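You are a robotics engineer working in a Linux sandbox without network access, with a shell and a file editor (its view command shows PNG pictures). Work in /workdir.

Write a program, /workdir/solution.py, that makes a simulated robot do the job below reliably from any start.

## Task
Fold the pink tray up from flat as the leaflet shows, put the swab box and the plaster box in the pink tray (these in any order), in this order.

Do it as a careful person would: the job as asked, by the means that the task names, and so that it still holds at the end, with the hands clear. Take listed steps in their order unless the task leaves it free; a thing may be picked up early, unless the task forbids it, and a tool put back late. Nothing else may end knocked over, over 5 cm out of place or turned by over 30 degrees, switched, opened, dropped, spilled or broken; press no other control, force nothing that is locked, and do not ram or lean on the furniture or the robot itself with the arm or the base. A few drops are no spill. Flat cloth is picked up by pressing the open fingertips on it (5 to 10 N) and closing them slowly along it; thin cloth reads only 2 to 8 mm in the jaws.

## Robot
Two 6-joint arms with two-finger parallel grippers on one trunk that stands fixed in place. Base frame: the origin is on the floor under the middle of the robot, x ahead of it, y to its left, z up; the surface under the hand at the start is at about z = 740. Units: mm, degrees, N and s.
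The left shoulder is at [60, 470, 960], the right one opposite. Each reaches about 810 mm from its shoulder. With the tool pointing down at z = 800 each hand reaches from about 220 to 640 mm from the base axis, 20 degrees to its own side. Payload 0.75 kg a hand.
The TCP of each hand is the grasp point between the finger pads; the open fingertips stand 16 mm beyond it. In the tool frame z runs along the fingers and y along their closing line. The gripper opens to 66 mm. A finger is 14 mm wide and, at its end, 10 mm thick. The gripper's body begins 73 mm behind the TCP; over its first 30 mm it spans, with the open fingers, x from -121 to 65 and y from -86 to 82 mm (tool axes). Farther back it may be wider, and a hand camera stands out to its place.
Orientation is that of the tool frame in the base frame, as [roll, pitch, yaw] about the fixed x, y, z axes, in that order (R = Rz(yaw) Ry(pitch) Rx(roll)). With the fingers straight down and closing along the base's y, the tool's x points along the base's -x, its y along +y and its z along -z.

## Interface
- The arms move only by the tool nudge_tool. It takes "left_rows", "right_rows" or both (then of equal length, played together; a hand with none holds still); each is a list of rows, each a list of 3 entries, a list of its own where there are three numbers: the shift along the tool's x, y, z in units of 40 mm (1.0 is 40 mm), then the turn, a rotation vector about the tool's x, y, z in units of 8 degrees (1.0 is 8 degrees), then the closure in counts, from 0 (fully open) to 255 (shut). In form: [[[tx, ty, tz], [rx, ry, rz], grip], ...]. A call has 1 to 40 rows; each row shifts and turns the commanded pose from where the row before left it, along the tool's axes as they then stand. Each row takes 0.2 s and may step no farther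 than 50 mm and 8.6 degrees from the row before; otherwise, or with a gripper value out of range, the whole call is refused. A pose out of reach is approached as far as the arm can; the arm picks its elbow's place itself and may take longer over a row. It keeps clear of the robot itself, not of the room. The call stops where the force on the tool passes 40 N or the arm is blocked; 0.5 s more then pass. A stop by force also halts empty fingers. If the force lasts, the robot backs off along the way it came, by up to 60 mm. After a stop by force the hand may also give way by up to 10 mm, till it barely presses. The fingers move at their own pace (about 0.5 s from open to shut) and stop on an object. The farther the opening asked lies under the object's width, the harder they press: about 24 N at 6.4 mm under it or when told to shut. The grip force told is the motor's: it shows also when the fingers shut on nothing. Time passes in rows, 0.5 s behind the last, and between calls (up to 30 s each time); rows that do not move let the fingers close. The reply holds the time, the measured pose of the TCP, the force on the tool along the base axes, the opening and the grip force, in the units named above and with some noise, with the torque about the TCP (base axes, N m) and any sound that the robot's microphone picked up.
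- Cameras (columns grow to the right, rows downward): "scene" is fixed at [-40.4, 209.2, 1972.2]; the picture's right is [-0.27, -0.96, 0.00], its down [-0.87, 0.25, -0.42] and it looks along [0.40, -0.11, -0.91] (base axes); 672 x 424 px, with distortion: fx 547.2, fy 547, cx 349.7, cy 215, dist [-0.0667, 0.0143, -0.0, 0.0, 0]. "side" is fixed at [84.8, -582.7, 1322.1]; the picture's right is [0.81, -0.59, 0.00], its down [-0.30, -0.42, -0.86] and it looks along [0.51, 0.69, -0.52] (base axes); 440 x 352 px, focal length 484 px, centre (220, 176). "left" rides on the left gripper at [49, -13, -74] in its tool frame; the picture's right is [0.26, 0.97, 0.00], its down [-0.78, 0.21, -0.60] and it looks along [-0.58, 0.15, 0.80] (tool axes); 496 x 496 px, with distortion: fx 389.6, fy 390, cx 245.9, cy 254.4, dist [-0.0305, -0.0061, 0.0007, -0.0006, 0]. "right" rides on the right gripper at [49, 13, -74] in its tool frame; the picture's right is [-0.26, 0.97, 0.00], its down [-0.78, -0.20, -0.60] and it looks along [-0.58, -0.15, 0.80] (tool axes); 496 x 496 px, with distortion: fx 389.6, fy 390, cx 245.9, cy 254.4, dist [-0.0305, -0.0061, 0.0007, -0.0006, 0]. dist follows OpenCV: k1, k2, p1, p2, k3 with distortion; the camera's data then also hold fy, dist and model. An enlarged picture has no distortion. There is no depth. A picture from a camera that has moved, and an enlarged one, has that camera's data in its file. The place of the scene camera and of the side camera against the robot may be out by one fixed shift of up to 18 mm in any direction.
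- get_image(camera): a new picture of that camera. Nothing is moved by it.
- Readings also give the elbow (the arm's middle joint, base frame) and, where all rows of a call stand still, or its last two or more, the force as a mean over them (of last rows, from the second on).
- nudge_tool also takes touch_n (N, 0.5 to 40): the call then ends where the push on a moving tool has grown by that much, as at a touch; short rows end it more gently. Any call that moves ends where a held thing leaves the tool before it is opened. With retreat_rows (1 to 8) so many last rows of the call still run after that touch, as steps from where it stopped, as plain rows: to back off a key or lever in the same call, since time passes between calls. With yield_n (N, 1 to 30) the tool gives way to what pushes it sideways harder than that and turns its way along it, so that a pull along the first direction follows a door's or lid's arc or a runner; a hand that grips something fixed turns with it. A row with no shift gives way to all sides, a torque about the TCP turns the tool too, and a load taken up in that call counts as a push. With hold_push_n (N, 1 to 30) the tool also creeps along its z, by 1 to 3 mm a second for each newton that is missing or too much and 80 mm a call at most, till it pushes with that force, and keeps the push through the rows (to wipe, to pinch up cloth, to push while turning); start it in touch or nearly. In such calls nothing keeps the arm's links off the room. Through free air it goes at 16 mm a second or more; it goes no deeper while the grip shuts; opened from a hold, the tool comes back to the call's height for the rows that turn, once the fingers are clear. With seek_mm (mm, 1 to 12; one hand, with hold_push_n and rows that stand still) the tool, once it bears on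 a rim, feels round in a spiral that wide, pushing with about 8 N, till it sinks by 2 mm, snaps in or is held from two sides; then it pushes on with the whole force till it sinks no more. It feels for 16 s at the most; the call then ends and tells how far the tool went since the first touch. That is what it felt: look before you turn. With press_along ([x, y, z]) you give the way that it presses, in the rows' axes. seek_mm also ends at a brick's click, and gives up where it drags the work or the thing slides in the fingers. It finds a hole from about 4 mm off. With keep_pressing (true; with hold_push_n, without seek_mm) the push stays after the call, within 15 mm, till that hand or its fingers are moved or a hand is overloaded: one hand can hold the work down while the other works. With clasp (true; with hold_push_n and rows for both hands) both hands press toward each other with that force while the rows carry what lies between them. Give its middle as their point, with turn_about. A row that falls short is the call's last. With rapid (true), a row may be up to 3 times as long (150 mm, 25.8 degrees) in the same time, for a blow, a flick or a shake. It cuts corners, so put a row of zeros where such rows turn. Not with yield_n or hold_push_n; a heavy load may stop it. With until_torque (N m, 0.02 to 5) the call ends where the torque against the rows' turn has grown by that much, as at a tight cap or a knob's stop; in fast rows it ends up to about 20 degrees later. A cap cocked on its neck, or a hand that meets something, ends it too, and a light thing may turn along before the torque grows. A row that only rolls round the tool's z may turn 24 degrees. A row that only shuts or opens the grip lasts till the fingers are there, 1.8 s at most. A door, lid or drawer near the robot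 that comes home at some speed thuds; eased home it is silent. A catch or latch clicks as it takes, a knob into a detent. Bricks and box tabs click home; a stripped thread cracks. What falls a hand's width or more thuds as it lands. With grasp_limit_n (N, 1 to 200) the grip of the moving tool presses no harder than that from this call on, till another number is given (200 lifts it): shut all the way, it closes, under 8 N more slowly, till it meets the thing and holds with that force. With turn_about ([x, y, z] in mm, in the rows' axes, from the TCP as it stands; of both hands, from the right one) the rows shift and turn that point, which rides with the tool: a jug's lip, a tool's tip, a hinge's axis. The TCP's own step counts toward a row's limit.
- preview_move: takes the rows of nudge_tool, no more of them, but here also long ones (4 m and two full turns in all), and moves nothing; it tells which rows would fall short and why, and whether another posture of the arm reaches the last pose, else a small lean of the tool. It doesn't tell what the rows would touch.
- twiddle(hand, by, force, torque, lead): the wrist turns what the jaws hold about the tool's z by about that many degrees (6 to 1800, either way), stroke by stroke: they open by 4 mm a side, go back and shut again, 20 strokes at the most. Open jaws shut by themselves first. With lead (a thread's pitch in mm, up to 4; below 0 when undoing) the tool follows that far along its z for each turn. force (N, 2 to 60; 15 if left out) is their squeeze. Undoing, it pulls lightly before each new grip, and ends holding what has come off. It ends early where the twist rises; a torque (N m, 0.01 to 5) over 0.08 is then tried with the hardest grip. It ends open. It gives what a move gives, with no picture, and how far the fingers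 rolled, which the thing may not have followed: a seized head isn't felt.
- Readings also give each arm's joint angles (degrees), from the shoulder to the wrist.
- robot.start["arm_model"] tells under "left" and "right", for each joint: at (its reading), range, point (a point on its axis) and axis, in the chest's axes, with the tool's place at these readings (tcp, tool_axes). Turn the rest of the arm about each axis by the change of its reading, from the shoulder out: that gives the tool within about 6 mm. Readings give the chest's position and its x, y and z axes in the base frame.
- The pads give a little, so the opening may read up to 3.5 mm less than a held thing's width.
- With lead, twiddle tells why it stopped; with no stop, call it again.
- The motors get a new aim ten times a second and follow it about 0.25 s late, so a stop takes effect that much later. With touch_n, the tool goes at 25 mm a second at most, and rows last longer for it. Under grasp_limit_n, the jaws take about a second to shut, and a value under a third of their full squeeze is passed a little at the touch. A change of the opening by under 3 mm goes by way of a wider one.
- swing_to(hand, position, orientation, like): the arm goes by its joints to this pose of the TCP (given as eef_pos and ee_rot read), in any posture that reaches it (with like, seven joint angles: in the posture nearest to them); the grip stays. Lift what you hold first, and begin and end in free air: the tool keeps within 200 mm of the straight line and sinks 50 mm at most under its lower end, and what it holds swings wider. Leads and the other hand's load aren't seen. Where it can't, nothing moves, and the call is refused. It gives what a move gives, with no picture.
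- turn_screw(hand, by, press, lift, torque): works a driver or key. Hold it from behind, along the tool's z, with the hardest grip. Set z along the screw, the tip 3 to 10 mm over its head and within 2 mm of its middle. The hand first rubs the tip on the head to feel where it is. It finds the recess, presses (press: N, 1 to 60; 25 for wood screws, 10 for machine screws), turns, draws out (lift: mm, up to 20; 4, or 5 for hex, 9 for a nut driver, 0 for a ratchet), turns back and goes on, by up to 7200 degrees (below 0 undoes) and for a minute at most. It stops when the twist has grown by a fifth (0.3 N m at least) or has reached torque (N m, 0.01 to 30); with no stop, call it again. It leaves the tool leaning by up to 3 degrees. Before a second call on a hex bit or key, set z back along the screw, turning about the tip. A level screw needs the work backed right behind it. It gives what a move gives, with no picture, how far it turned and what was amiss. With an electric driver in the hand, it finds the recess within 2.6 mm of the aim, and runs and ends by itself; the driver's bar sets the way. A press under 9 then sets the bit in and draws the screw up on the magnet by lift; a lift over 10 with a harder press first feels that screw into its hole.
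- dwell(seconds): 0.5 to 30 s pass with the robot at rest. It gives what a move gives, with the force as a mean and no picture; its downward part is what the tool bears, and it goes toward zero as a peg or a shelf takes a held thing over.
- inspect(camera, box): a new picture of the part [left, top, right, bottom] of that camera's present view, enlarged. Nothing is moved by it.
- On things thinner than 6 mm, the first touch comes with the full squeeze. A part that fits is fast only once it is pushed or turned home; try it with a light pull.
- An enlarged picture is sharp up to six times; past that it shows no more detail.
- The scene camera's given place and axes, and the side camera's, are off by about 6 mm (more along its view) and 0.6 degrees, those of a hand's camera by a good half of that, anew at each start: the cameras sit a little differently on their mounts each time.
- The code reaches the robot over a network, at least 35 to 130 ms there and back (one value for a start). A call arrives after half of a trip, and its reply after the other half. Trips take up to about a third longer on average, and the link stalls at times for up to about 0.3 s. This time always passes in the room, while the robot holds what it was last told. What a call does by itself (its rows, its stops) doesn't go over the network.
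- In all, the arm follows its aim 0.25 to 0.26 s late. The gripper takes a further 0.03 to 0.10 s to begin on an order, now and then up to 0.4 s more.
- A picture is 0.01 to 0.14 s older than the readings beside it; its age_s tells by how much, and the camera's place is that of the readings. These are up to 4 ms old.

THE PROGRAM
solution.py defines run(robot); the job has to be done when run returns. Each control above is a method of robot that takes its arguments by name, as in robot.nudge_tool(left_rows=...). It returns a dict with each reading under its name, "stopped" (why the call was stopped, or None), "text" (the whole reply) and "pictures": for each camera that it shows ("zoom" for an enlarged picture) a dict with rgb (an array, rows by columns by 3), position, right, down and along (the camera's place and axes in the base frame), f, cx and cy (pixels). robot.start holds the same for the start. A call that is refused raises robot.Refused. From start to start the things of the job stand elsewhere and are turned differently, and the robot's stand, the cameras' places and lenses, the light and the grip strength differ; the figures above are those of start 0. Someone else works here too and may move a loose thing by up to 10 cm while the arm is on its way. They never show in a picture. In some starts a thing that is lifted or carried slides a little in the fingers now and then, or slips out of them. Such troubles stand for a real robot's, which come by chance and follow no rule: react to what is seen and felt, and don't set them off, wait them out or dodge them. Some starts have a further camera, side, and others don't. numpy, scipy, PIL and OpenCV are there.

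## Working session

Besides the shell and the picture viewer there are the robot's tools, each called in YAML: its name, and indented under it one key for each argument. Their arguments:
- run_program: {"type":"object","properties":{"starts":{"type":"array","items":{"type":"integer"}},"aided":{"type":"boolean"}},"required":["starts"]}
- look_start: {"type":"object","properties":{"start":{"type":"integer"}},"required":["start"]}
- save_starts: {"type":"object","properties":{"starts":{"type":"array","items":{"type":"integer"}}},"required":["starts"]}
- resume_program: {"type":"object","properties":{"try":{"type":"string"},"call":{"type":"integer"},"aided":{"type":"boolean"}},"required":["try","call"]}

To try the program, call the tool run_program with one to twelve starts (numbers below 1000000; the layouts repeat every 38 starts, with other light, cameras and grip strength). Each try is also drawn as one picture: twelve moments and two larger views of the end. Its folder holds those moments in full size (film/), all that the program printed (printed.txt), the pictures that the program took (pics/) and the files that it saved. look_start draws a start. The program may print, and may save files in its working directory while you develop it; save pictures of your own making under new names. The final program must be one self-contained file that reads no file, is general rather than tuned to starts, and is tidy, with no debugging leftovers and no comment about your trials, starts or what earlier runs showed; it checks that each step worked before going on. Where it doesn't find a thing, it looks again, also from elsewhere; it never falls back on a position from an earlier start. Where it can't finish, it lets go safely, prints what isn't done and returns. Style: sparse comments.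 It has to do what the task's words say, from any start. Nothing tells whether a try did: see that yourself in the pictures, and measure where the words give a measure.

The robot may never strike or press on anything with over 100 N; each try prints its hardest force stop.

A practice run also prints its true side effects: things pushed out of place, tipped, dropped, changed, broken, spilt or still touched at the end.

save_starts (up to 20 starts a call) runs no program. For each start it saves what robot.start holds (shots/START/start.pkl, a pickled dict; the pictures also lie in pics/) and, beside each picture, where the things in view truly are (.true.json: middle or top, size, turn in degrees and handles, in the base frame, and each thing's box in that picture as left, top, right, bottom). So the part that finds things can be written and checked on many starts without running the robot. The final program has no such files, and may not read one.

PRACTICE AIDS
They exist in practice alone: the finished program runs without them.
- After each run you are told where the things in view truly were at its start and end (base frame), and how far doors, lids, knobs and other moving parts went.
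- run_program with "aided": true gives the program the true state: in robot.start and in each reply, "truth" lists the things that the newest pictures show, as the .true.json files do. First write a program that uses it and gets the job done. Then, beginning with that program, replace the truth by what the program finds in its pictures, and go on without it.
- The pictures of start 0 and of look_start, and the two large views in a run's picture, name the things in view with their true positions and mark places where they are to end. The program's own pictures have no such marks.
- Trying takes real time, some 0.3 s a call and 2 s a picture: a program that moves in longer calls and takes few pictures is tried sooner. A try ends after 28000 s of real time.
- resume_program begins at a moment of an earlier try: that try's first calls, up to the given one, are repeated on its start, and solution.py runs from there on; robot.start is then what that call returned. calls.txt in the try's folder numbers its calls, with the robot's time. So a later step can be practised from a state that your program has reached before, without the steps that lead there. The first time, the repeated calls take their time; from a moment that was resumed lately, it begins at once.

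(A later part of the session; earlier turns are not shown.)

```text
                     ~~~~~~~~~~~~^^^^^^^^^^^^^^^^^^^^
  File "/workdir/spy.py", line 32, in <lambda>
    old=getattr(c,name); setattr(c,name,lambda *a,**k:new(old,*a,**k))
                                                      ~~~^^^^^^^^^^^^
  File "/workdir/spy.py", line 45, in attempt
    ok=old(job,stroke,*args); tr=np.array(S['trace'] or [r.angles()]); ch=np.flatnonzero(np.ptp(tr,axis=0)>9)
  File "solution.py", line 1154, in attempt
    stroke(*arguments)
    ~~~~~~^^^^^^^^^^^^
  File "solution.py", line 1013, in roll_flap
    self.pinch_flap(arm, tray)
    ~~~~~~~~~~~~~~~^^^^^^^^^^^
  File "/workdir/spy.py", line 32, in <lambda>
    old=getattr(c,name); setattr(c,name,lambda *a,**k:new(old,*a,**k))
                                                      ~~~^^^^^^^^^^^^
  File "/workdir/spy.py", line 63, in pinch
    if mode not in(3,4) or arm.side>0 or S.get('forced'): return old(h,arm,tray)
                                                                 ~~~^^^^^^^^^^^^
  File "solution.py", line 1047, in pinch_flap
    then(4, opening=4)
    ~~~~^^^^^^^^^^^^^^
  File "solution.py", line 1038, in then
    self.move('left the tool')
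    ~~~~~~~~~^^^^^^^^^^^^^^^^^
  File "/workdir/spy.py", line 32, in <lambda>
    old=getattr(c,name); setattr(c,name,lambda *a,**k:new(old,*a,**k))
                                                      ~~~^^^^^^^^^^^^
  File "/workdir/spy.py", line 37, in move
    try: return old(body,*h)
                ~~~^^^^^^^^^
  File "solution.py", line 287, in move
    self.move(jolts=0)
    ~~~~~~~~~^^^^^^^^^
  File "/workdir/spy.py", line 32, in <lambda>
    old=getattr(c,name); setattr(c,name,lambda *a,**k:new(old,*a,**k))
                                                      ~~~^^^^^^^^^^^^
TypeError: wrap.<locals>.move() got an unexpected keyword argument 'jolts'

start 153: the program crashed; ended at 873 s after 311 calls; force stops 1, the hardest at 40 N; side effects: st tray is still touched; st tray right side is still touched; picture: runs/059_start153/film.png
truly, at the start (base frame, mm): pink tray middle [359.0, 70.0, 741.0], turned -70.0 degrees; swab box middle [532.0, 4.0, 758.0], turned -9.0 degrees; pink tray inside top [363.0, 71.0, 742.0], turned -70.0 degrees; plaster box middle [559.0, -166.0, 758.0], turned 4.0 degrees; pink tray left outer wall middle [320.0, 177.0, 741.0], turned to 0.0 degrees (shut 90.0, open 0.0); pink tray left wall top middle [312.0, 202.0, 741.0], turned to 0.0 degrees (shut 90.0, open 0.0); pink tray left front ear middle [242.0, 150.0, 741.0], turned to 0.0 degrees (shut 90.0, open 0.0); pink tray left back ear middle [398.0, 206.0, 741.0], turned to 0.0 degrees (shut 90.0, open 0.0); pink tray front wall middle [280.0, 41.0, 741.0], turned to 0.0 degrees (shut 90.0, open 0.0); pink tray left inner wall middle [303.0, 226.0, 741.0], turned to 0.0 degrees (shut 90.0, open 0.0); pink tray back wall middle [439.0, 99.0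, 741.0], turned to -0.0 degrees (shut 90.0, open 0.0); sale burst middle [479.0, 325.0, 812.0], turned -90.0 degrees; pink tray right outer wall middle [399.0, -38.0, 741.0], turned to 0.0 degrees (shut 90.0, open 0.0); pink tray right front ear middle [321.0, -67.0, 741.0], turned to 0.0 degrees (shut 90.0, open 0.0); figure two tile middle [286.0, 353.0, 776.0], turned -90.0 degrees; pink tray right back ear middle [477.0, -10.0, 741.0], turned to 0.0 degrees (shut 90.0, open 0.0)
truly, at the end (base frame, mm): pink tray middle [400.0, -31.0, 741.0], turned -84.0 degrees; swab box middle [555.0, 41.0, 758.0], turned -9.0 degrees; pink tray inside top [404.0, -31.0, 742.0], turned -84.0 degrees; plaster box middle [559.0, -166.0, 758.0], turned 4.0 degrees; pink tray right outer wall middle [411.0, -145.0, 741.0], turned to 0.9 degrees (shut 90.0, open 0.0); pink tray right front ear middle [372.0, -123.0, 766.0], turned to 89.0 degrees (shut 90.0, open 0.0); pink tray right back ear middle [447.0, -115.0, 767.0], turned to 90.3 degrees (shut 90.0, open 0.0); pink tray right wall top middle [414.0, -170.0, 744.0], turned to 51.0 degrees (shut 90.0, open 0.0); pink tray left front ear middle [354.0, 55.0, 766.0], turned to 85.7 degrees (shut 90.0, open 0.0); pink tray right inner wall middle [415.0, -185.0, 764.0], turned to 3.4 degrees (shut 90.0, open 0.0); pink tray left back ear middle [430.0, 61.0, 767.0], turned to 87.6 degrees (shut 90.0, open 0.0); pink tray front wall middle [337.0, -38.0, 764.0], turned to 83.1 degrees (shut 90.0, open 0.0); pink tray left outer wall middle [389.0, 83.0, 741.0], turned to 0.1 degrees (shut 90.0, open 0.0); pink tray back wall middle [465.0, -25.0, 764.0], turned to 79.6 degrees (shut 90.0, open 0.0); pink tray left wall top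 middle [387.0, 108.0, 741.0], turned to 0.0 degrees (shut 90.0, open 0.0); pink tray left inner wall middle [384.0, 134.0, 741.0], turned to -0.0 degrees (shut 90.0, open 0.0)
truly, parts that move: pink tray left outer wall turns from 90 (shut) to 0 (open) degrees: 0 at the start, 0 to 0.9 on the way, 0.1 at the end; pink tray left wall top turns from 90 (shut) to 0 (open) degrees: 0 at the start, 0 to 0.1 on the way, 0 at the end; pink tray left front ear turns from 90 (shut) to 0 (open) degrees: 0 at the start, -51.9 to 161.2 on the way, 85.7 at the end; pink tray left back ear turns from 90 (shut) to 0 (open) degrees: 0 at the start, -25.2 to 163.4 on the way, 87.6 at the end; pink tray front wall turns from 90 (shut) to 0 (open) degrees: 0 at the start, 0 to 158 on the way, 83.1 at the end; pink tray left inner wall turns from 90 (shut) to 0 (open) degrees: 0 at the start, 0 to 0.1 on the way, -0 at the end; pink tray back wall turns from 90 (shut) to 0 (open) degrees: -0 at the start, -0 to 149.5 on the way, 79.6 at the end; pink tray right outer wall turns from 90 (shut) to 0 (open) degrees: 0 at the start, 0 to 26 on the way, 0.9 at the end
_module_as_main
  File "<frozen runpy>", line 88, in _run_code
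  File "/workdir/spy.py", line 75, in spied
    try: run(S['r'])
         ~~~^^^^^^^^
  File "solution.py", line 1387, in run
    job.fold()
    ~~~~~~~~^^
  File "solution.py", line 1334, in fold
    self.close_side(side)
    ~~~~~~~~~~~~~~~^^^^^^
  File "solution.py", line 1305, in close_side
    self.stroke(self.hands.roll_flap, arm, **look)
    ~~~~~~~~~~~^^^^^^^^^^^^^^^^^^^^^^^^^^^^^^^^^^^
  File "solution.py", line 1245, in stroke
    trouble, slant = self.attempt(stroke, *arguments), None
                     ~~~~~~~~~~~~^^^^^^^^^^^^^^^^^^^^
  File "/workdir/spy.py", line 32, in <lambda>
    old=getattr(c,name); setattr(c,name,lambda *a,**k:new(old,*a,**k))
                                                      ~~~^^^^^^^^^^^^
  File "/workdir/spy.py", line 45, in attempt
    ok=old(job,stroke,*args); tr=np.array(S['trace'] or [r.angles()]); ch=np.flatnonzero(np.ptp(tr,axis=0)>9)
  File "solution.py", line 1154, in attempt
    stroke(*arguments)
    ~~~~~~^^^^^^^^^^^^
  File "solution.py", line 1013, in roll_flap
    self.pinch_flap(arm, tray)
    ~~~~~~~~~~~~~~~^^^^^^^^^^^
  File "/workdir/spy.py", line 32, in <lambda>
    old=getattr(c,name); setattr(c,name,lambda *a,**k:new(old,*a,**k))
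                                                      ~~~^^^^^^^^^^^^
  File "/workdir/spy.py", line 63, in pinch
    if mode not in(3,4) or arm.side>0 or S.get('forced'): return old(h,arm,tray)
                                                                 ~~~^^^^^^^^^^^^
  File "solution.py", line 1047, in pinch_flap
    then(4, opening=4)
    ~~~~^^^^^^^^^^^^^^
  File "solution.py", line 1038, in then
    self.move('left the tool')
    ~~~~~~~~~^^^^^^^^^^^^^^^^^
  File "/workdir/spy.py", line 32, in <lambda>
    old=getattr(c,name); setattr(c,name,lambda *a,**k:new(old,*a,**k))
                                                      ~~~^^^^^^^^^^^^
  File "/workdir/spy.py", line 37, in move
    try: return old(body,*h)
                ~~~^^^^^^^^^
  File "solution.py", line 287, in move
    self.move(jolts=0)
    ~~~~~~~~~^^^^^^^^^
  File "/workdir/spy.py", line 32, in <lambda>
    old=getattr(c,name); setattr(c,name,lambda *a,**k:new(old,*a,**k))
                                                      ~~~^^^^^^^^^^^^
TypeError: wrap.<locals>.move() got an unexpected keyword argument 'jolts'

start 119: the program crashed; ended at 261 s after 114 calls; force stops 1, the hardest at 40 N; side effects: none; picture: runs/059_start119/film.png
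truly, at the start (base frame, mm): pink tray middle [388.0, -109.0, 741.0], turned -85.0 degrees; swab box middle [585.0, 66.0, 758.0], turned -7.0 degrees; pink tray inside top [392.0, -109.0, 742.0], turned -85.0 degrees; plaster box middle [600.0, -97.0, 758.0], turned 159.0 degrees; pink tray right front ear middle [316.0, -231.0, 741.0], turned to 0.0 degrees (shut 90.0, open 0.0); pink tray right outer wall middle [398.0, -223.0, 741.0], turned to 0.0 degrees (shut 90.0, open 0.0); pink tray right wall top middle [401.0, -249.0, 741.0], turned to 0.0 degrees (shut 90.0, open 0.0); pink tray right inner wall middle [403.0, -274.0, 741.0], turned to 0.0 degrees (shut 90.0, open 0.0); pink tray front wall middle [304.0, -117.0, 741.0], turned to 0.0 degrees (shut 90.0, open 0.0); pink tray right back ear middle [481.0, -216.0, 741.0], turned to 0.0 degrees (shut 90.0, open 0.0); figure zero tile middle [336.0, 437.0, 776.0], turned -90.0 degrees; figure rail middle [442.0, 470.0, 759.0], turned -88.0 degrees; pink tray back wall middle [472.0, -101.0, 741.0], turned to -0.0 degrees (shut 90.0, open 0.0); black travel pack middle [477.0, -470.0, 776.0], turned 94.0 degrees; pink tray left front ear middle [295.0, -2.0, 741.0], turned to 0.0 degrees (shut 90.0, open 0.0); pink tray left outer wall middle [378.0, 5.0, 741.0], turned to 0.0 degrees (shut 90.0, open 0.0)
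truly, at the end (base frame, mm): pink tray middle [388.0, -38.0, 741.0], turned -89.0 degrees; swab box middle [585.0, 66.0, 758.0], turned -7.0 degrees; pink tray inside top [392.0, -38.0, 742.0], turned -89.0 degrees; plaster box middle [600.0, -97.0, 758.0], turned 159.0 degrees; pink tray back wall middle [473.0, -36.0, 741.0], turned to 0.0 degrees (shut 90.0, open 0.0); pink tray front wall middle [325.0, -40.0, 764.0], turned to 83.0 degrees (shut 90.0, open 0.0); pink tray left outer wall middle [386.0, 76.0, 741.0], turned to 0.6 degrees (shut 90.0, open 0.0); pink tray right back ear middle [474.0, -152.0, 741.0], turned to 0.2 degrees (shut 90.0, open 0.0); pink tray left wall top middle [386.0, 102.0, 742.0], turned to 0.7 degrees (shut 90.0, open 0.0); pink tray left back ear middle [469.0, 78.0, 741.0], turned to 0.1 degrees (shut 90.0, open 0.0); pink tray left front ear middle [308.0, 71.0, 761.0], turned to -32.1 degrees (shut 90.0, open 0.0); pink tray right outer wall middle [391.0, -153.0, 741.0], turned to 0.4 degrees (shut 90.0, open 0.0); pink tray left inner wall middle [385.0, 127.0, 742.0], turned to 0.1 degrees (shut 90.0, open 0.0); pink tray right front ear middle [314.0, -151.0, 761.0], turned to -30.4 degrees (shut 90.0, open 0.0); pink tray right wall top middle [391.0, -178.0, 741.0], turned to -0.1 degrees (shut 90.0, open 0.0); pink tray right inner wall middle [392.0, -204.0, 741.0], turned to -0.1 degrees (shut 90.0, open 0.0)
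truly, parts that move: pink tray right front ear turns from 90 (shut) to 0 (open) degrees: 0 at the start, -41.8 to 0.1 on the way, -30.4 at the end; pink tray right outer wall turns from 90 (shut) to 0 (open) degrees: 0 at the start, 0 to 0.4 on the way, 0.4 at the end; pink tray right wall top turns from 90 (shut) to 0 (open) degrees: 0 at the start, -0.1 to 0 on the way, -0.1 at the end; pink tray right inner wall turns from 90 (shut) to 0 (open) degrees: 0 at the start, -0.1 to 0 on the way, -0.1 at the end; pink tray front wall turns from 90 (shut) to 0 (open) degrees: 0 at the start, 0 to 155.3 on the way, 83 at the end; pink tray right back ear turns from 90 (shut) to 0 (open) degrees: 0 at the start, 0 to 0.3 on the way, 0.2 at the end; pink tray back wall turns from 90 (shut) to 0 (open) degrees: -0 at the start, -0 to 0.3 on the way, 0 at the end; pink tray left front ear turns from 90 (shut) to 0 (open) degrees: 0 at the start, -41.8 to 0 on the way, -32.1 at the end
Traceback (most recent call last):
  File "/workdir/spy.py", line 75, in spied
    try: run(S['r'])
         ~~~^^^^^^^^
  File "solution.py", line 1387, in run
    job.fold()
    ~~~~~~~~^^
  File "solution.py", line 1326, in fold
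    self.raise_wall(end)
    ~~~~~~~~~~~~~~~^^^^^
  File "solution.py", line 1268, in raise_wall
    self.stroke(self.hands.lift_wall, self.lifter, end, next(preloads), scans=scans, peek=peek)
    ~~~~~~~~~~~^^^^^^^^^^^^^^^^^^^^^^^^^^^^^^^^^^^^^^^^^^^^^^^^^^^^^^^^^^^^^^^^^^^^^^^^^^^^^^^^
  File "solution.py", line 1245, in stroke
    trouble, slant = self.attempt(stroke, *arguments), None
                     ~~~~~~~~~~~~^^^^^^^^^^^^^^^^^^^^
  File "/workdir/spy.py", line 32, in <lambda>
    old=getattr(c,name); setattr(c,name,lambda *a,**k:new(old,*a,**k))
                                                      ~~~^^^^^^^^^^^^
  File "/workdir/spy.py", line 45, in attempt
    ok=old(job,stroke,*args); tr=np.array(S['trace'] or [r.angles()]); ch=np.flatnonzero(np.ptp(tr,axis=0)>9)
  File "solution.py", line 1154, in attempt
    stroke(*arguments)
    ~~~~~~^^^^^^^^^^^^
  File "solution.py", line 896, in lift_wall
    self.lift_edge(arm, edge, tool, at, self.eyes.tray[WALLS[end]], 72, preload, -2 * tray.axes[:, 0], 6.5)
    ~~~~~~~~~~~~~~^^^^^^^^^^^^^^^^^^^^^^^^^^^^^^^^^^^^^^^^^^^^^^^^^^^^^^^^^^^^^^^^^^^^^^^^^^^^^^^^^^^^^^^^^
  File "solution.py", line 876, in lift_edge
    self.move()
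    ~~~~~~~~~^^
  File "/workdir/spy.py", line 32, in <lambda>
    old=getattr(c,name); setattr(c,name,lambda *a,**k:new(old,*a,**k))
                                                      ~~~^^^^^^^^^^^^
  File "/workdir/spy.py", line 37, in move
    try: return old(body,*h)
                ~~~^^^^^^^^^
  File "solution.py", line 287, in move
    self.move(jolts=0)
    ~~~~~~~~~^^^^^^^^^
  File "/workdir/spy.py", line 32, in <lambda>
    old=getattr(c,name); setattr(c,name,lambda *a,**k:new(old,*a,**k))
                                                      ~~~^^^^^^^^^^^^
TypeError: wrap.<locals>.move() got an unexpected keyword argument 'jolts'

start 7: the program crashed; ended at 311 s after 141 calls; force stops 1, the hardest at 40 N; side effects: none; picture: runs/059_start7/film.png
truly, at the start (base frame, mm): pink tray middle [367.0, -144.0, 741.0], turned -101.0 degrees; swab box middle [546.0, 101.0, 758.0], turned 156.0 degrees; pink tray inside top [371.0, -144.0, 742.0], turned -101.0 degrees; plaster box middle [548.0, -116.0, 758.0], turned -57.0 degrees; pink tray left inner wall middle [398.0, 19.0, 741.0], turned to 0.0 degrees (shut 90.0, open 0.0); pink tray left wall top middle [394.0, -6.0, 741.0], turned to 0.0 degrees (shut 90.0, open 0.0); pink tray left front ear middle [307.0, -15.0, 741.0], turned to 0.0 degrees (shut 90.0, open 0.0); pink tray left outer wall middle [389.0, -31.0, 741.0], turned to 0.0 degrees (shut 90.0, open 0.0); pink tray left back ear middle [470.0, -46.0, 741.0], turned to 0.0 degrees (shut 90.0, open 0.0); pink tray front wall middle [284.0, -128.0, 741.0], turned to 0.0 degrees (shut 90.0, open 0.0); black travel pack middle [427.0, -420.0, 776.0], turned 94.0 degrees; sale burst middle [480.0, 325.0,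 812.0], turned -90.0 degrees; pink tray back wall middle [451.0, -160.0, 741.0], turned to -0.0 degrees (shut 90.0, open 0.0); pink tray right back ear middle [428.0, -272.0, 741.0], turned to 0.0 degrees (shut 90.0, open 0.0); pink tray right wall top middle [341.0, -282.0, 741.0], turned to 0.0 degrees (shut 90.0, open 0.0); pink tray right outer wall middle [346.0, -256.0, 741.0], turned to 0.0 degrees (shut 90.0, open 0.0)
truly, at the end (base frame, mm): pink tray middle [388.0, -39.0, 741.0], turned -88.0 degrees; swab box middle [546.0, 101.0, 758.0], turned 156.0 degrees; pink tray inside top [391.0, -38.0, 742.0], turned -88.0 degrees; plaster box middle [567.0, -144.0, 758.0], turned -59.0 degrees; pink tray back wall middle [472.0, -36.0, 741.0], turned to 1.0 degrees (shut 90.0, open 0.0); pink tray front wall middle [324.0, -41.0, 764.0], turned to 83.2 degrees (shut 90.0, open 0.0); pink tray left outer wall middle [384.0, 76.0, 741.0], turned to 0.6 degrees (shut 90.0, open 0.0); pink tray right back ear middle [474.0, -151.0, 742.0], turned to 0.5 degrees (shut 90.0, open 0.0); pink tray left back ear middle [467.0, 79.0, 742.0], turned to 1.0 degrees (shut 90.0, open 0.0); pink tray left wall top middle [383.0, 102.0, 742.0], turned to 0.5 degrees (shut 90.0, open 0.0); pink tray left front ear middle [306.0, 70.0, 761.0], turned to -33.2 degrees (shut 90.0, open 0.0); pink tray right outer wall middle [391.0, -153.0, 741.0], turned to 0.3 degrees (shut 90.0, open 0.0); pink tray left inner wall middle [382.0, 127.0, 742.0], turned to 0.1 degrees (shut 90.0, open 0.0); pink tray right front ear middle [314.0, -152.0, 761.0], turned to -32.0 degrees (shut 90.0, open 0.0); pink tray right wall top middle [392.0, -179.0, 741.0], turned to -0.1 degrees (shut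 90.0, open 0.0); pink tray right inner wall middle [393.0, -204.0, 741.0], turned to -0.1 degrees (shut 90.0, open 0.0)
truly, parts that move: pink tray left inner wall turns from 90 (shut) to 0 (open) degrees: 0 at the start, 0 to 0.1 on the way, 0.1 at the end; pink tray left wall top turns from 90 (shut) to 0 (open) degrees: 0 at the start, 0 to 1.4 on the way, 0.5 at the end; pink tray left front ear turns from 90 (shut) to 0 (open) degrees: 0 at the start, -49.4 to 0.1 on the way, -33.2 at the end; pink tray left outer wall turns from 90 (shut) to 0 (open) degrees: 0 at the start, 0 to 0.7 on the way, 0.6 at the end; pink tray left back ear turns from 90 (shut) to 0 (open) degrees: 0 at the start, 0 to 1 on the way, 1 at the end; pink tray front wall turns from 90 (shut) to 0 (open) degrees: 0 at the start, 0 to 157.3 on the way, 83.2 at the end; pink tray back wall turns from 90 (shut) to 0 (open) degrees: -0 at the start, -0 to 1 on the way, 1 at the end; pink tray right back ear turns from 90 (shut) to 0 (open) degrees: 0 at the start, 0 to 0.6 on the way, 0.5 at the end
Traceback (most recent call last):
  File "/workdir/spy.py", line 75, in spied
    try: run(S['r'])
         ~~~^^^^^^^^
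  File "solution.py", line 1387, in run
    job.fold()
    ~~~~~~~~^^
  File "solution.py", line 1326, in fold
    self.raise_wall(end)
    ~~~~~~~~~~~~~~~^^^^^
  File "solution.py", line 1268, in raise_wall
    self.stroke(self.hands.lift_wall, self.lifter, end, next(preloads), scans=scans, peek=peek)
    ~~~~~~~~~~~^^^^^^^^^^^^^^^^^^^^^^^^^^^^^^^^^^^^^^^^^^^^^^^^^^^^^^^^^^^^^^^^^^^^^^^^^^^^^^^^
  File "solution.py", line 1245, in stroke
    trouble, slant = self.attempt(stroke, *arguments), None
                     ~~~~~~~~~~~~^^^^^^^^^^^^^^^^^^^^
  File "/workdir/spy.py", line 32, in <lambda>
    old=getattr(c,name); setattr(c,name,lambda *a,**k:new(old,*a,**k))
                                                      ~~~^^^^^^^^^^^^
  File "/workdir/spy.py", line 45, in attempt
    ok=old(job,stroke,*args); tr=np.array(S['trace'] or [r.angles()]); ch=np.flatnonzero(np.ptp(tr,axis=0)>9)
  File "solution.py", line 1154, in attempt
    stroke(*arguments)
    ~~~~~~^^^^^^^^^^^^
  File "solution.py", line 896, in lift_wall
    self.lift_edge(arm, edge, tool, at, self.eyes.tray[WALLS[end]], 72, preload, -2 * tray.axes[:, 0], 6.5)
    ~~~~~~~~~~~~~~^^^^^^^^^^^^^^^^^^^^^^^^^^^^^^^^^^^^^^^^^^^^^^^^^^^^^^^^^^^^^^^^^^^^^^^^^^^^^^^^^^^^^^^^^
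  File "solution.py", line 876, in lift_edge
    self.move()
    ~~~~~~~~~^^
  File "/workdir/spy.py", line 32, in <lambda>
    old=getattr(c,name); setattr(c,name,lambda *a,**k:new(old,*a,**k))
                                                      ~~~^^^^^^^^^^^^
  File "/workdir/spy.py", line 37, in move
    try: return old(body,*h)
                ~~~^^^^^^^^^
  File "solution.py", line 287, in move
    self.move(jolts=0)
    ~~~~~~~~~^^^^^^^^^
  File "/workdir/spy.py", line 32, in <lambda>
    old=getattr(c,name); setattr(c,name,lambda *a,**k:new(old,*a,**k))
                                                      ~~~^^^^^^^^^^^^
TypeError: wrap.<locals>.move() got an unexpected keyword argument 'jolts'

start 8: the program crashed; ended at 398 s after 178 calls; force stops 1, the hardest at 40 N; side effects: none; picture: runs/059_start8/film.png
truly, at the start (base frame, mm): pink tray middle [354.0, 76.0, 741.0], turned -81.0 degrees; swab box middle [545.0, 64.0, 758.0], turned 47.0 degrees; pink tray inside top [358.0, 76.0, 742.0], turned -81.0 degrees; plaster box middle [553.0, -143.0, 758.0], turned 126.0 degrees; pink tray right inner wall middle [381.0, -88.0, 741.0], turned to 0.0 degrees (shut 90.0, open 0.0); pink tray right wall top middle [376.0, -63.0, 741.0], turned to 0.0 degrees (shut 90.0, open 0.0); pink tray right outer wall middle [372.0, -37.0, 741.0], turned to 0.0 degrees (shut 90.0, open 0.0); pink tray right front ear middle [290.0, -51.0, 741.0], turned to 0.0 degrees (shut 90.0, open 0.0); pink tray right back ear middle [454.0, -25.0, 741.0], turned to 0.0 degrees (shut 90.0, open 0.0); sale burst middle [480.0, 325.0, 812.0], turned -90.0 degrees; black travel pack middle [427.0, -420.0, 776.0], turned 94.0 degrees; pink tray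 left outer wall middle [336.0, 189.0, 741.0], turned to 0.0 degrees (shut 90.0, open 0.0); pink tray left wall top middle [332.0, 214.0, 741.0], turned to 0.0 degrees (shut 90.0, open 0.0); pink tray left front ear middle [254.0, 176.0, 741.0], turned to 0.0 degrees (shut 90.0, open 0.0); pink tray left inner wall middle [328.0, 239.0, 741.0], turned to 0.0 degrees (shut 90.0, open 0.0); figure two tile middle [287.0, 352.0, 776.0], turned -90.0 degrees
truly, at the end (base frame, mm): pink tray middle [394.0, -35.0, 741.0], turned -88.0 degrees; swab box middle [567.0, 72.0, 758.0], turned 47.0 degrees; pink tray inside top [398.0, -35.0, 742.0], turned -88.0 degrees; plaster box middle [569.0, -151.0, 758.0], turned 128.0 degrees; pink tray back wall middle [478.0, -32.0, 741.0], turned to 0.4 degrees (shut 90.0, open 0.0); pink tray front wall middle [330.0, -37.0, 764.0], turned to 83.1 degrees (shut 90.0, open 0.0); pink tray left outer wall middle [390.0, 80.0, 741.0], turned to 0.7 degrees (shut 90.0, open 0.0); pink tray right back ear middle [480.0, -147.0, 741.0], turned to 0.4 degrees (shut 90.0, open 0.0); pink tray left back ear middle [473.0, 83.0, 741.0], turned to 0.2 degrees (shut 90.0, open 0.0); pink tray left wall top middle [390.0, 106.0, 742.0], turned to 0.0 degrees (shut 90.0, open 0.0); pink tray left front ear middle [313.0, 74.0, 761.0], turned to -32.6 degrees (shut 90.0, open 0.0); pink tray right outer wall middle [397.0, -149.0, 741.0], turned to 0.4 degrees (shut 90.0, open 0.0); pink tray left inner wall middle [389.0, 131.0, 742.0], turned to 0.0 degrees (shut 90.0, open 0.0); pink tray right front ear middle [320.0, -148.0, 761.0], turned to -30.9 degrees (shut 90.0, open 0.0); pink tray right wall top middle [398.0, -175.0, 741.0],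 turned to 0.4 degrees (shut 90.0, open 0.0); pink tray right inner wall middle [399.0, -200.0, 742.0], turned to 0.0 degrees (shut 90.0, open 0.0)
truly, parts that move: pink tray right inner wall turns from 90 (shut) to 0 (open) degrees: 0 at the start, 0 to 0.1 on the way, 0 at the end; pink tray right wall top turns from 90 (shut) to 0 (open) degrees: 0 at the start, 0 to 1.4 on the way, 0.4 at the end; pink tray right outer wall turns from 90 (shut) to 0 (open) degrees: 0 at the start, 0 to 0.5 on the way, 0.4 at the end; pink tray right front ear turns from 90 (shut) to 0 (open) degrees: 0 at the start, -47.6 to 0 on the way, -30.9 at the end; pink tray right back ear turns from 90 (shut) to 0 (open) degrees: 0 at the start, 0 to 0.7 on the way, 0.4 at the end; pink tray left outer wall turns from 90 (shut) to 0 (open) degrees: 0 at the start, 0 to 0.7 on the way, 0.7 at the end; pink tray left wall top turns from 90 (shut) to 0 (open) degrees: 0 at the start, 0 to 0.1 on the way, 0 at the end; pink tray left front ear turns from 90 (shut) to 0 (open) degrees: 0 at the start, -47.6 to 0 on the way, -32.6 at the end
Traceback (most recent call last):
  File "/workdir/spy.py", line 75, in spied
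    try: run(S['r'])
         ~~~^^^^^^^^
  File "solution.py", line 1387, in run
    job.fold()
    ~~~~~~~~^^
  File "solution.py", line 1326, in fold
    self.raise_wall(end)
    ~~~~~~~~~~~~~~~^^^^^
  File "solution.py", line 1268, in raise_wall
    self.stroke(self.hands.lift_wall, self.lifter, end, next(preloads), scans=scans, peek=peek)
    ~~~~~~~~~~~^^^^^^^^^^^^^^^^^^^^^^^^^^^^^^^^^^^^^^^^^^^^^^^^^^^^^^^^^^^^^^^^^^^^^^^^^^^^^^^^
  File "solution.py", line 1245, in stroke
    trouble, slant = self.attempt(stroke, *arguments), None
                     ~~~~~~~~~~~~^^^^^^^^^^^^^^^^^^^^
  File "/workdir/spy.py", line 32, in <lambda>
    old=getattr(c,name); setattr(c,name,lambda *a,**k:new(old,*a,**k))
                                                      ~~~^^^^^^^^^^^^
  File "/workdir/spy.py", line 45, in attempt
    ok=old(job,stroke,*args); tr=np.array(S['trace'] or [r.angles()]); ch=np.flatnonzero(np.ptp(tr,axis=0)>9)
  File "solution.py", line 1154, in attempt
    stroke(*arguments)
    ~~~~~~^^^^^^^^^^^^
  File "solution.py", line 896, in lift_wall
    self.lift_edge(arm, edge, tool, at, self.eyes.tray[WALLS[end]], 72, preload, -2 * tray.axes[:, 0], 6.5)
    ~~~~~~~~~~~~~~^^^^^^^^^^^^^^^^^^^^^^^^^^^^^^^^^^^^^^^^^^^^^^^^^^^^^^^^^^^^^^^^^^^^^^^^^^^^^^^^^^^^^^^^^
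  File "solution.py", line 876, in lift_edge
    self.move()
    ~~~~~~~~~^^
  File "/workdir/spy.py", line 32, in <lambda>
    old=getattr(c,name); setattr(c,name,lambda *a,**k:new(old,*a,**k))
                                                      ~~~^^^^^^^^^^^^
  File "/workdir/spy.py", line 37, in move
    try: return old(body,*h)
                ~~~^^^^^^^^^
  File "solution.py", line 287, in move
    self.move(jolts=0)
    ~~~~~~~~~^^^^^^^^^
  File "/workdir/spy.py", line 32, in <lambda>
    old=getattr(c,name); setattr(c,name,lambda *a,**k:new(old,*a,**k))
                                                      ~~~^^^^^^^^^^^^
TypeError: wrap.<locals>.move() got an unexpected keyword argument 'jolts'

start 10: the program crashed; ended at 880 s after 313 calls; force stops 1, the hardest at 40 N; side effects: st tray is still touched; st tray right front ear is still touched; picture: runs/059_start10/film.png
truly, at the start (base frame, mm): pink tray middle [391.0, 129.0, 741.0], turned -95.0 degrees; swab box middle [550.0, 213.0, 758.0], turned 10.0 degrees; pink tray inside top [395.0, 128.0, 742.0], turned -95.0 degrees; plaster box middle [544.0, 72.0, 758.0], turned 67.0 degrees; pink tray right inner wall middle [375.0, -36.0, 741.0], turned to 0.0 degrees (shut 90.0, open 0.0); pink tray right wall top middle [378.0, -11.0, 741.0], turned to 0.0 degrees (shut 90.0, open 0.0); pink tray right outer wall middle [380.0, 15.0, 741.0], turned to 0.0 degrees (shut 90.0, open 0.0); pink tray right front ear middle [297.0, 22.0, 741.0], turned to 0.0 degrees (shut 90.0, open 0.0); pink tray right back ear middle [463.0, 6.0, 741.0], turned to 0.0 degrees (shut 90.0, open 0.0); black travel pack middle [427.0, -270.0, 776.0], turned 94.0 degrees; pink tray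 left front ear middle [319.0, 251.0, 741.0], turned to 0.0 degrees (shut 90.0, open 0.0); pink tray left outer wall middle [402.0, 243.0, 741.0], turned to 0.0 degrees (shut 90.0, open 0.0); pink tray left wall top middle [404.0, 268.0, 741.0], turned to 0.0 degrees (shut 90.0, open 0.0); pink tray left inner wall middle [406.0, 294.0, 741.0], turned to 0.0 degrees (shut 90.0, open 0.0); pink tray front wall middle [307.0, 137.0, 741.0], turned to 0.0 degrees (shut 90.0, open 0.0); pink tray back wall middle [475.0, 121.0, 741.0], turned to -0.0 degrees (shut 90.0, open 0.0)
truly, at the end (base frame, mm): pink tray middle [406.0, 96.0, 741.0], turned -92.0 degrees; swab box middle [550.0, 213.0, 758.0], turned 10.0 degrees; pink tray inside top [410.0, 96.0, 742.0], turned -92.0 degrees; plaster box middle [575.0, 42.0, 758.0], turned 67.0 degrees; pink tray right outer wall middle [402.0, -18.0, 742.0], turned to 1.4 degrees (shut 90.0, open 0.0); pink tray right front ear middle [363.0, -2.0, 765.0], turned to 63.9 degrees (shut 90.0, open 0.0); pink tray right back ear middle [441.0, 6.0, 767.0], turned to 89.3 degrees (shut 90.0, open 0.0); pink tray right wall top middle [401.0, -43.0, 744.0], turned to 56.7 degrees (shut 90.0, open 0.0); pink tray left front ear middle [372.0, 186.0, 766.0], turned to 89.8 degrees (shut 90.0, open 0.0); pink tray left back ear middle [448.0, 183.0, 767.0], turned to 90.7 degrees (shut 90.0, open 0.0); pink tray right inner wall middle [400.0, -55.0, 766.0], turned to 2.1 degrees (shut 90.0, open 0.0); pink tray front wall middle [343.0, 99.0, 764.0], turned to 84.3 degrees (shut 90.0, open 0.0); pink tray left outer wall middle [410.0, 211.0, 741.0], turned to 0.2 degrees (shut 90.0, open 0.0); pink tray back wall middle [471.0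, 94.0, 764.0], turned to 80.2 degrees (shut 90.0, open 0.0); pink tray left wall top middle [411.0, 236.0, 741.0], turned to -0.0 degrees (shut 90.0, open 0.0); pink tray left inner wall middle [412.0, 262.0, 741.0], turned to -0.0 degrees (shut 90.0, open 0.0)
truly, parts that move: pink tray right inner wall turns from 90 (shut) to 0 (open) degrees: 0 at the start, -1.5 to 14.7 on the way, 2.1 at the end; pink tray right wall top turns from 90 (shut) to 0 (open) degrees: 0 at the start, 0 to 112.7 on the way, 56.7 at the end; pink tray right outer wall turns from 90 (shut) to 0 (open) degrees: 0 at the start, -0.1 to 18.4 on the way, 1.4 at the end; pink tray right front ear turns from 90 (shut) to 0 (open) degrees: 0 at the start, -52.1 to 159 on the way, 63.9 at the end; pink tray right back ear turns from 90 (shut) to 0 (open) degrees: 0 at the start, -28.8 to 167.1 on the way, 89.3 at the end; pink tray left front ear turns from 90 (shut) to 0 (open) degrees: 0 at the start, -52.1 to 169.2 on the way, 89.8 at the end; pink tray left outer wall turns from 90 (shut) to 0 (open) degrees: 0 at the start, -0.1 to 0.6 on the way, 0.2 at the end; pink tray left wall top turns from 90 (shut) to 0 (open) degrees: 0 at the start, 0 to 0.1 on the way, -0 at the end
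_module_as_main
  File "<frozen runpy>", line 88, in _run_code
  File "/workdir/spy.py", line 75, in spied
    try: run(S['r'])
         ~~~^^^^^^^^
  File "solution.py", line 1387, in run
    job.fold()
    ~~~~~~~~^^
  File "solution.py", line 1334, in fold
    self.close_side(side)
    ~~~~~~~~~~~~~~~^^^^^^
  File "solution.py", line 1305, in close_side
    self.stroke(self.hands.roll_flap, arm, **look)
    ~~~~~~~~~~~^^^^^^^^^^^^^^^^^^^^^^^^^^^^^^^^^^^
  File "solution.py", line 1245, in stroke
    trouble, slant = self.attempt(stroke, *arguments), None
                     ~~~~~~~~~~~~^^^^^^^^^^^^^^^^^^^^
  File "/workdir/spy.py", line 32, in <lambda>
    old=getattr(c,name); setattr(c,name,lambda *a,**k:new(old,*a,**k))
                                                      ~~~^^^^^^^^^^^^
  File "/workdir/spy.py", line 45, in attempt
    ok=old(job,stroke,*args); tr=np.array(S['trace'] or [r.angles()]); ch=np.flatnonzero(np.ptp(tr,axis=0)>9)
  File "solution.py", line 1154, in attempt
    stroke(*arguments)
    ~~~~~~^^^^^^^^^^^^
  File "solution.py", line 1013, in roll_flap
    self.pinch_flap(arm, tray)
    ~~~~~~~~~~~~~~~^^^^^^^^^^^
  File "/workdir/spy.py", line 32, in <lambda>
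    old=getattr(c,name); setattr(c,name,lambda *a,**k:new(old,*a,**k))
                                                      ~~~^^^^^^^^^^^^
  File "/workdir/spy.py", line 63, in pinch
    if mode not in(3,4) or arm.side>0 or S.get('forced'): return old(h,arm,tray)
                                                                 ~~~^^^^^^^^^^^^
  File "solution.py", line 1047, in pinch_flap
    then(4, opening=4)
    ~~~~^^^^^^^^^^^^^^
  File "solution.py", line 1038, in then
    self.move('left the tool')
    ~~~~~~~~~^^^^^^^^^^^^^^^^^
  File "/workdir/spy.py", line 32, in <lambda>
    old=getattr(c,name); setattr(c,name,lambda *a,**k:new(old,*a,**k))
                                                      ~~~^^^^^^^^^^^^
  File "/workdir/spy.py", line 37, in move
    try: return old(body,*h)
                ~~~^^^^^^^^^
  File "solution.py", line 287, in move
    self.move(jolts=0)
    ~~~~~~~~~^^^^^^^^^
  File "/workdir/spy.py", line 32, in <lambda>
    old=getattr(c,name); setattr(c,name,lambda *a,**k:new(old,*a,**k))
                                                      ~~~^^^^^^^^^^^^
TypeError: wrap.<locals>.move() got an unexpected keyword argument 'jolts'

start 12: the program crashed; ended at 668 s after 238 calls; force stops 1, the hardest at 40 N; side effects: st tray is still touched; st tray right side is still touched; picture: runs/059_start12/film.png
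truly, at the start (base frame, mm): pink tray middle [389.0, 95.0, 741.0], turned -88.0 degrees; swab box middle [557.0, -110.0, 758.0], turned 163.0 degrees; pink tray inside top [393.0, 96.0, 742.0], turned -88.0 degrees; plaster box middle [548.0, 32.0, 758.0], turned -142.0 degrees; pink tray right inner wall middle [395.0, -70.0, 741.0], turned to 0.0 degrees (shut 90.0, open 0.0); pink tray right wall top middle [394.0, -45.0, 741.0], turned to 0.0 degrees (shut 90.0, open 0.0); black travel pack middle [427.0, -320.0, 776.0], turned 94.0 degrees; pink tray right outer wall middle [393.0, -19.0, 741.0], turned to 0.0 degrees (shut 90.0, open 0.0); sale burst middle [480.0, 425.0, 812.0], turned -90.0 degrees; pink tray right front ear middle [311.0, -23.0, 741.0], turned to 0.0 degrees (shut 90.0, open 0.0); pink tray left wall top middle [384.0, 236.0, 741.0], turned to 0.0 degrees (shut 90.0, open 0.0); pink tray left outer wall middle [385.0, 210.0, 741.0], turned to 0.0 degrees (shut 90.0, open 0.0); pink tray left inner wall middle [383.0, 261.0, 741.0], turned to 0.0 degrees (shut 90.0, open 0.0); pink tray right back ear middle [476.0, -16.0, 741.0], turned to 0.0 degrees (shut 90.0, open 0.0); pink tray left back ear middle [468.0, 213.0, 741.0], turned to 0.0 degrees (shut 90.0, open 0.0); pink tray left front ear middle [302.0, 207.0, 741.0], turned to 0.0 degrees (shut 90.0, open 0.0)
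truly, at the end (base frame, mm): pink tray middle [391.0, 39.0, 741.0], turned -91.0 degrees; swab box middle [557.0, -110.0, 758.0], turned 163.0 degrees; pink tray inside top [395.0, 39.0, 742.0], turned -91.0 degrees; plaster box middle [570.0, 100.0, 758.0], turned -142.0 degrees; pink tray right outer wall middle [390.0, -75.0, 741.0], turned to 0.0 degrees (shut 90.0, open 0.0); pink tray right front ear middle [353.0, -50.0, 766.0], turned to 87.7 degrees (shut 90.0, open 0.0); pink tray right back ear middle [429.0, -54.0, 767.0], turned to 81.4 degrees (shut 90.0, open 0.0); pink tray right wall top middle [390.0, -100.0, 743.0], turned to 52.9 degrees (shut 90.0, open 0.0); pink tray left front ear middle [356.0, 128.0, 766.0], turned to 91.4 degrees (shut 90.0, open 0.0); pink tray left back ear middle [431.0, 128.0, 767.0], turned to 88.5 degrees (shut 90.0, open 0.0); pink tray right inner wall middle [389.0, -115.0, 763.0], turned to 0.9 degrees (shut 90.0, open 0.0); pink tray front wall middle [328.0, 40.0, 764.0], turned to 83.8 degrees (shut 90.0, open 0.0); pink tray left outer wall middle [393.0, 154.0, 741.0], turned to 0.1 degrees (shut 90.0, open 0.0); pink tray back wall middle [456.0, 38.0, 764.0], turned to 80.8 degrees (shut 90.0, open 0.0); pink tray left wall top middle [393.0, 180.0, 741.0], turned to 0.1 degrees (shut 90.0, open 0.0); pink tray left inner wall middle [394.0, 205.0, 741.0], turned to 0.1 degrees (shut 90.0, open 0.0)
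truly, parts that move: pink tray right inner wall turns from 90 (shut) to 0 (open) degrees: 0 at the start, -1.4 to 14.5 on the way, 0.9 at the end; pink tray right wall top turns from 90 (shut) to 0 (open) degrees: 0 at the start, 0 to 109.3 on the way, 52.9 at the end; pink tray right outer wall turns from 90 (shut) to 0 (open) degrees: 0 at the start, 0 to 26.7 on the way, 0 at the end; pink tray right front ear turns from 90 (shut) to 0 (open) degrees: 0 at the start, -58 to 166.7 on the way, 87.7 at the end; pink tray left wall top turns from 90 (shut) to 0 (open) degrees: 0 at the start, 0 to 0.2 on the way, 0.1 at the end; pink tray left outer wall turns from 90 (shut) to 0 (open) degrees: 0 at the start, 0 to 0.2 on the way, 0.1 at the end; pink tray left inner wall turns from 90 (shut) to 0 (open) degrees: 0 at the start, 0 to 0.1 on the way, 0.1 at the end; pink tray right back ear turns from 90 (shut) to 0 (open) degrees: 0 at the start, -29.9 to 166.9 on the way, 81.4 at the end
_module_as_main
  File "<frozen runpy>", line 88, in _run_code
  File "/workdir/spy.py", line 75, in spied
    try: run(S['r'])
         ~~~^^^^^^^^
  File "solution.py", line 1387, in run
    job.fold()
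    ~~~~~~~~^^
  File "solution.py", line 1334, in fold
    self.close_side(side)
    ~~~~~~~~~~~~~~~^^^^^^
  File "solution.py", line 1305, in close_side
    self.stroke(self.hands.roll_flap, arm, **look)
    ~~~~~~~~~~~^^^^^^^^^^^^^^^^^^^^^^^^^^^^^^^^^^^
  File "solution.py", line 1245, in stroke
    trouble, slant = self.attempt(stroke, *arguments), None
                     ~~~~~~~~~~~~^^^^^^^^^^^^^^^^^^^^
  File "/workdir/spy.py", line 32, in <lambda>
    old=getattr(c,name); setattr(c,name,lambda *a,**k:new(old,*a,**k))
                                                      ~~~^^^^^^^^^^^^
  File "/workdir/spy.py", line 45, in attempt
    ok=old(job,stroke,*args); tr=np.array(S['trace'] or [r.angles()]); ch=np.flatnonzero(np.ptp(tr,axis=0)>9)
  File "solution.py", line 1154, in attempt
    stroke(*arguments)
    ~~~~~~^^^^^^^^^^^^
  File "solution.py", line 1013, in roll_flap
    self.pinch_flap(arm, tray)
    ~~~~~~~~~~~~~~~^^^^^^^^^^^
  File "/workdir/spy.py", line 32, in <lambda>
    old=getattr(c,name); setattr(c,name,lambda *a,**k:new(old,*a,**k))
                                                      ~~~^^^^^^^^^^^^
  File "/workdir/spy.py", line 63, in pinch
    if mode not in(3,4) or arm.side>0 or S.get('forced'): return old(h,arm,tray)
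                                                                 ~~~^^^^^^^^^^^^
  File "solution.py", line 1047, in pinch_flap
    then(4, opening=4)
    ~~~~^^^^^^^^^^^^^^
  File "solution.py", line 1038, in then
    self.move('left the tool')
    ~~~~~~~~~^^^^^^^^^^^^^^^^^
  File "/workdir/spy.py", line 32, in <lambda>
    old=getattr(c,name); setattr(c,name,lambda *a,**k:new(old,*a,**k))
                                                      ~~~^^^^^^^^^^^^
  File "/workdir/spy.py", line 37, in move
    try: return old(body,*h)
                ~~~^^^^^^^^^
  File "solution.py", line 287, in move
    self.move(jolts=0)
    ~~~~~~~~~^^^^^^^^^
  File "/workdir/spy.py", line 32, in <lambda>
    old=getattr(c,name); setattr(c,name,lambda *a,**k:new(old,*a,**k))
                                                      ~~~^^^^^^^^^^^^
TypeError: wrap.<locals>.move() got an unexpected keyword argument 'jolts'
```

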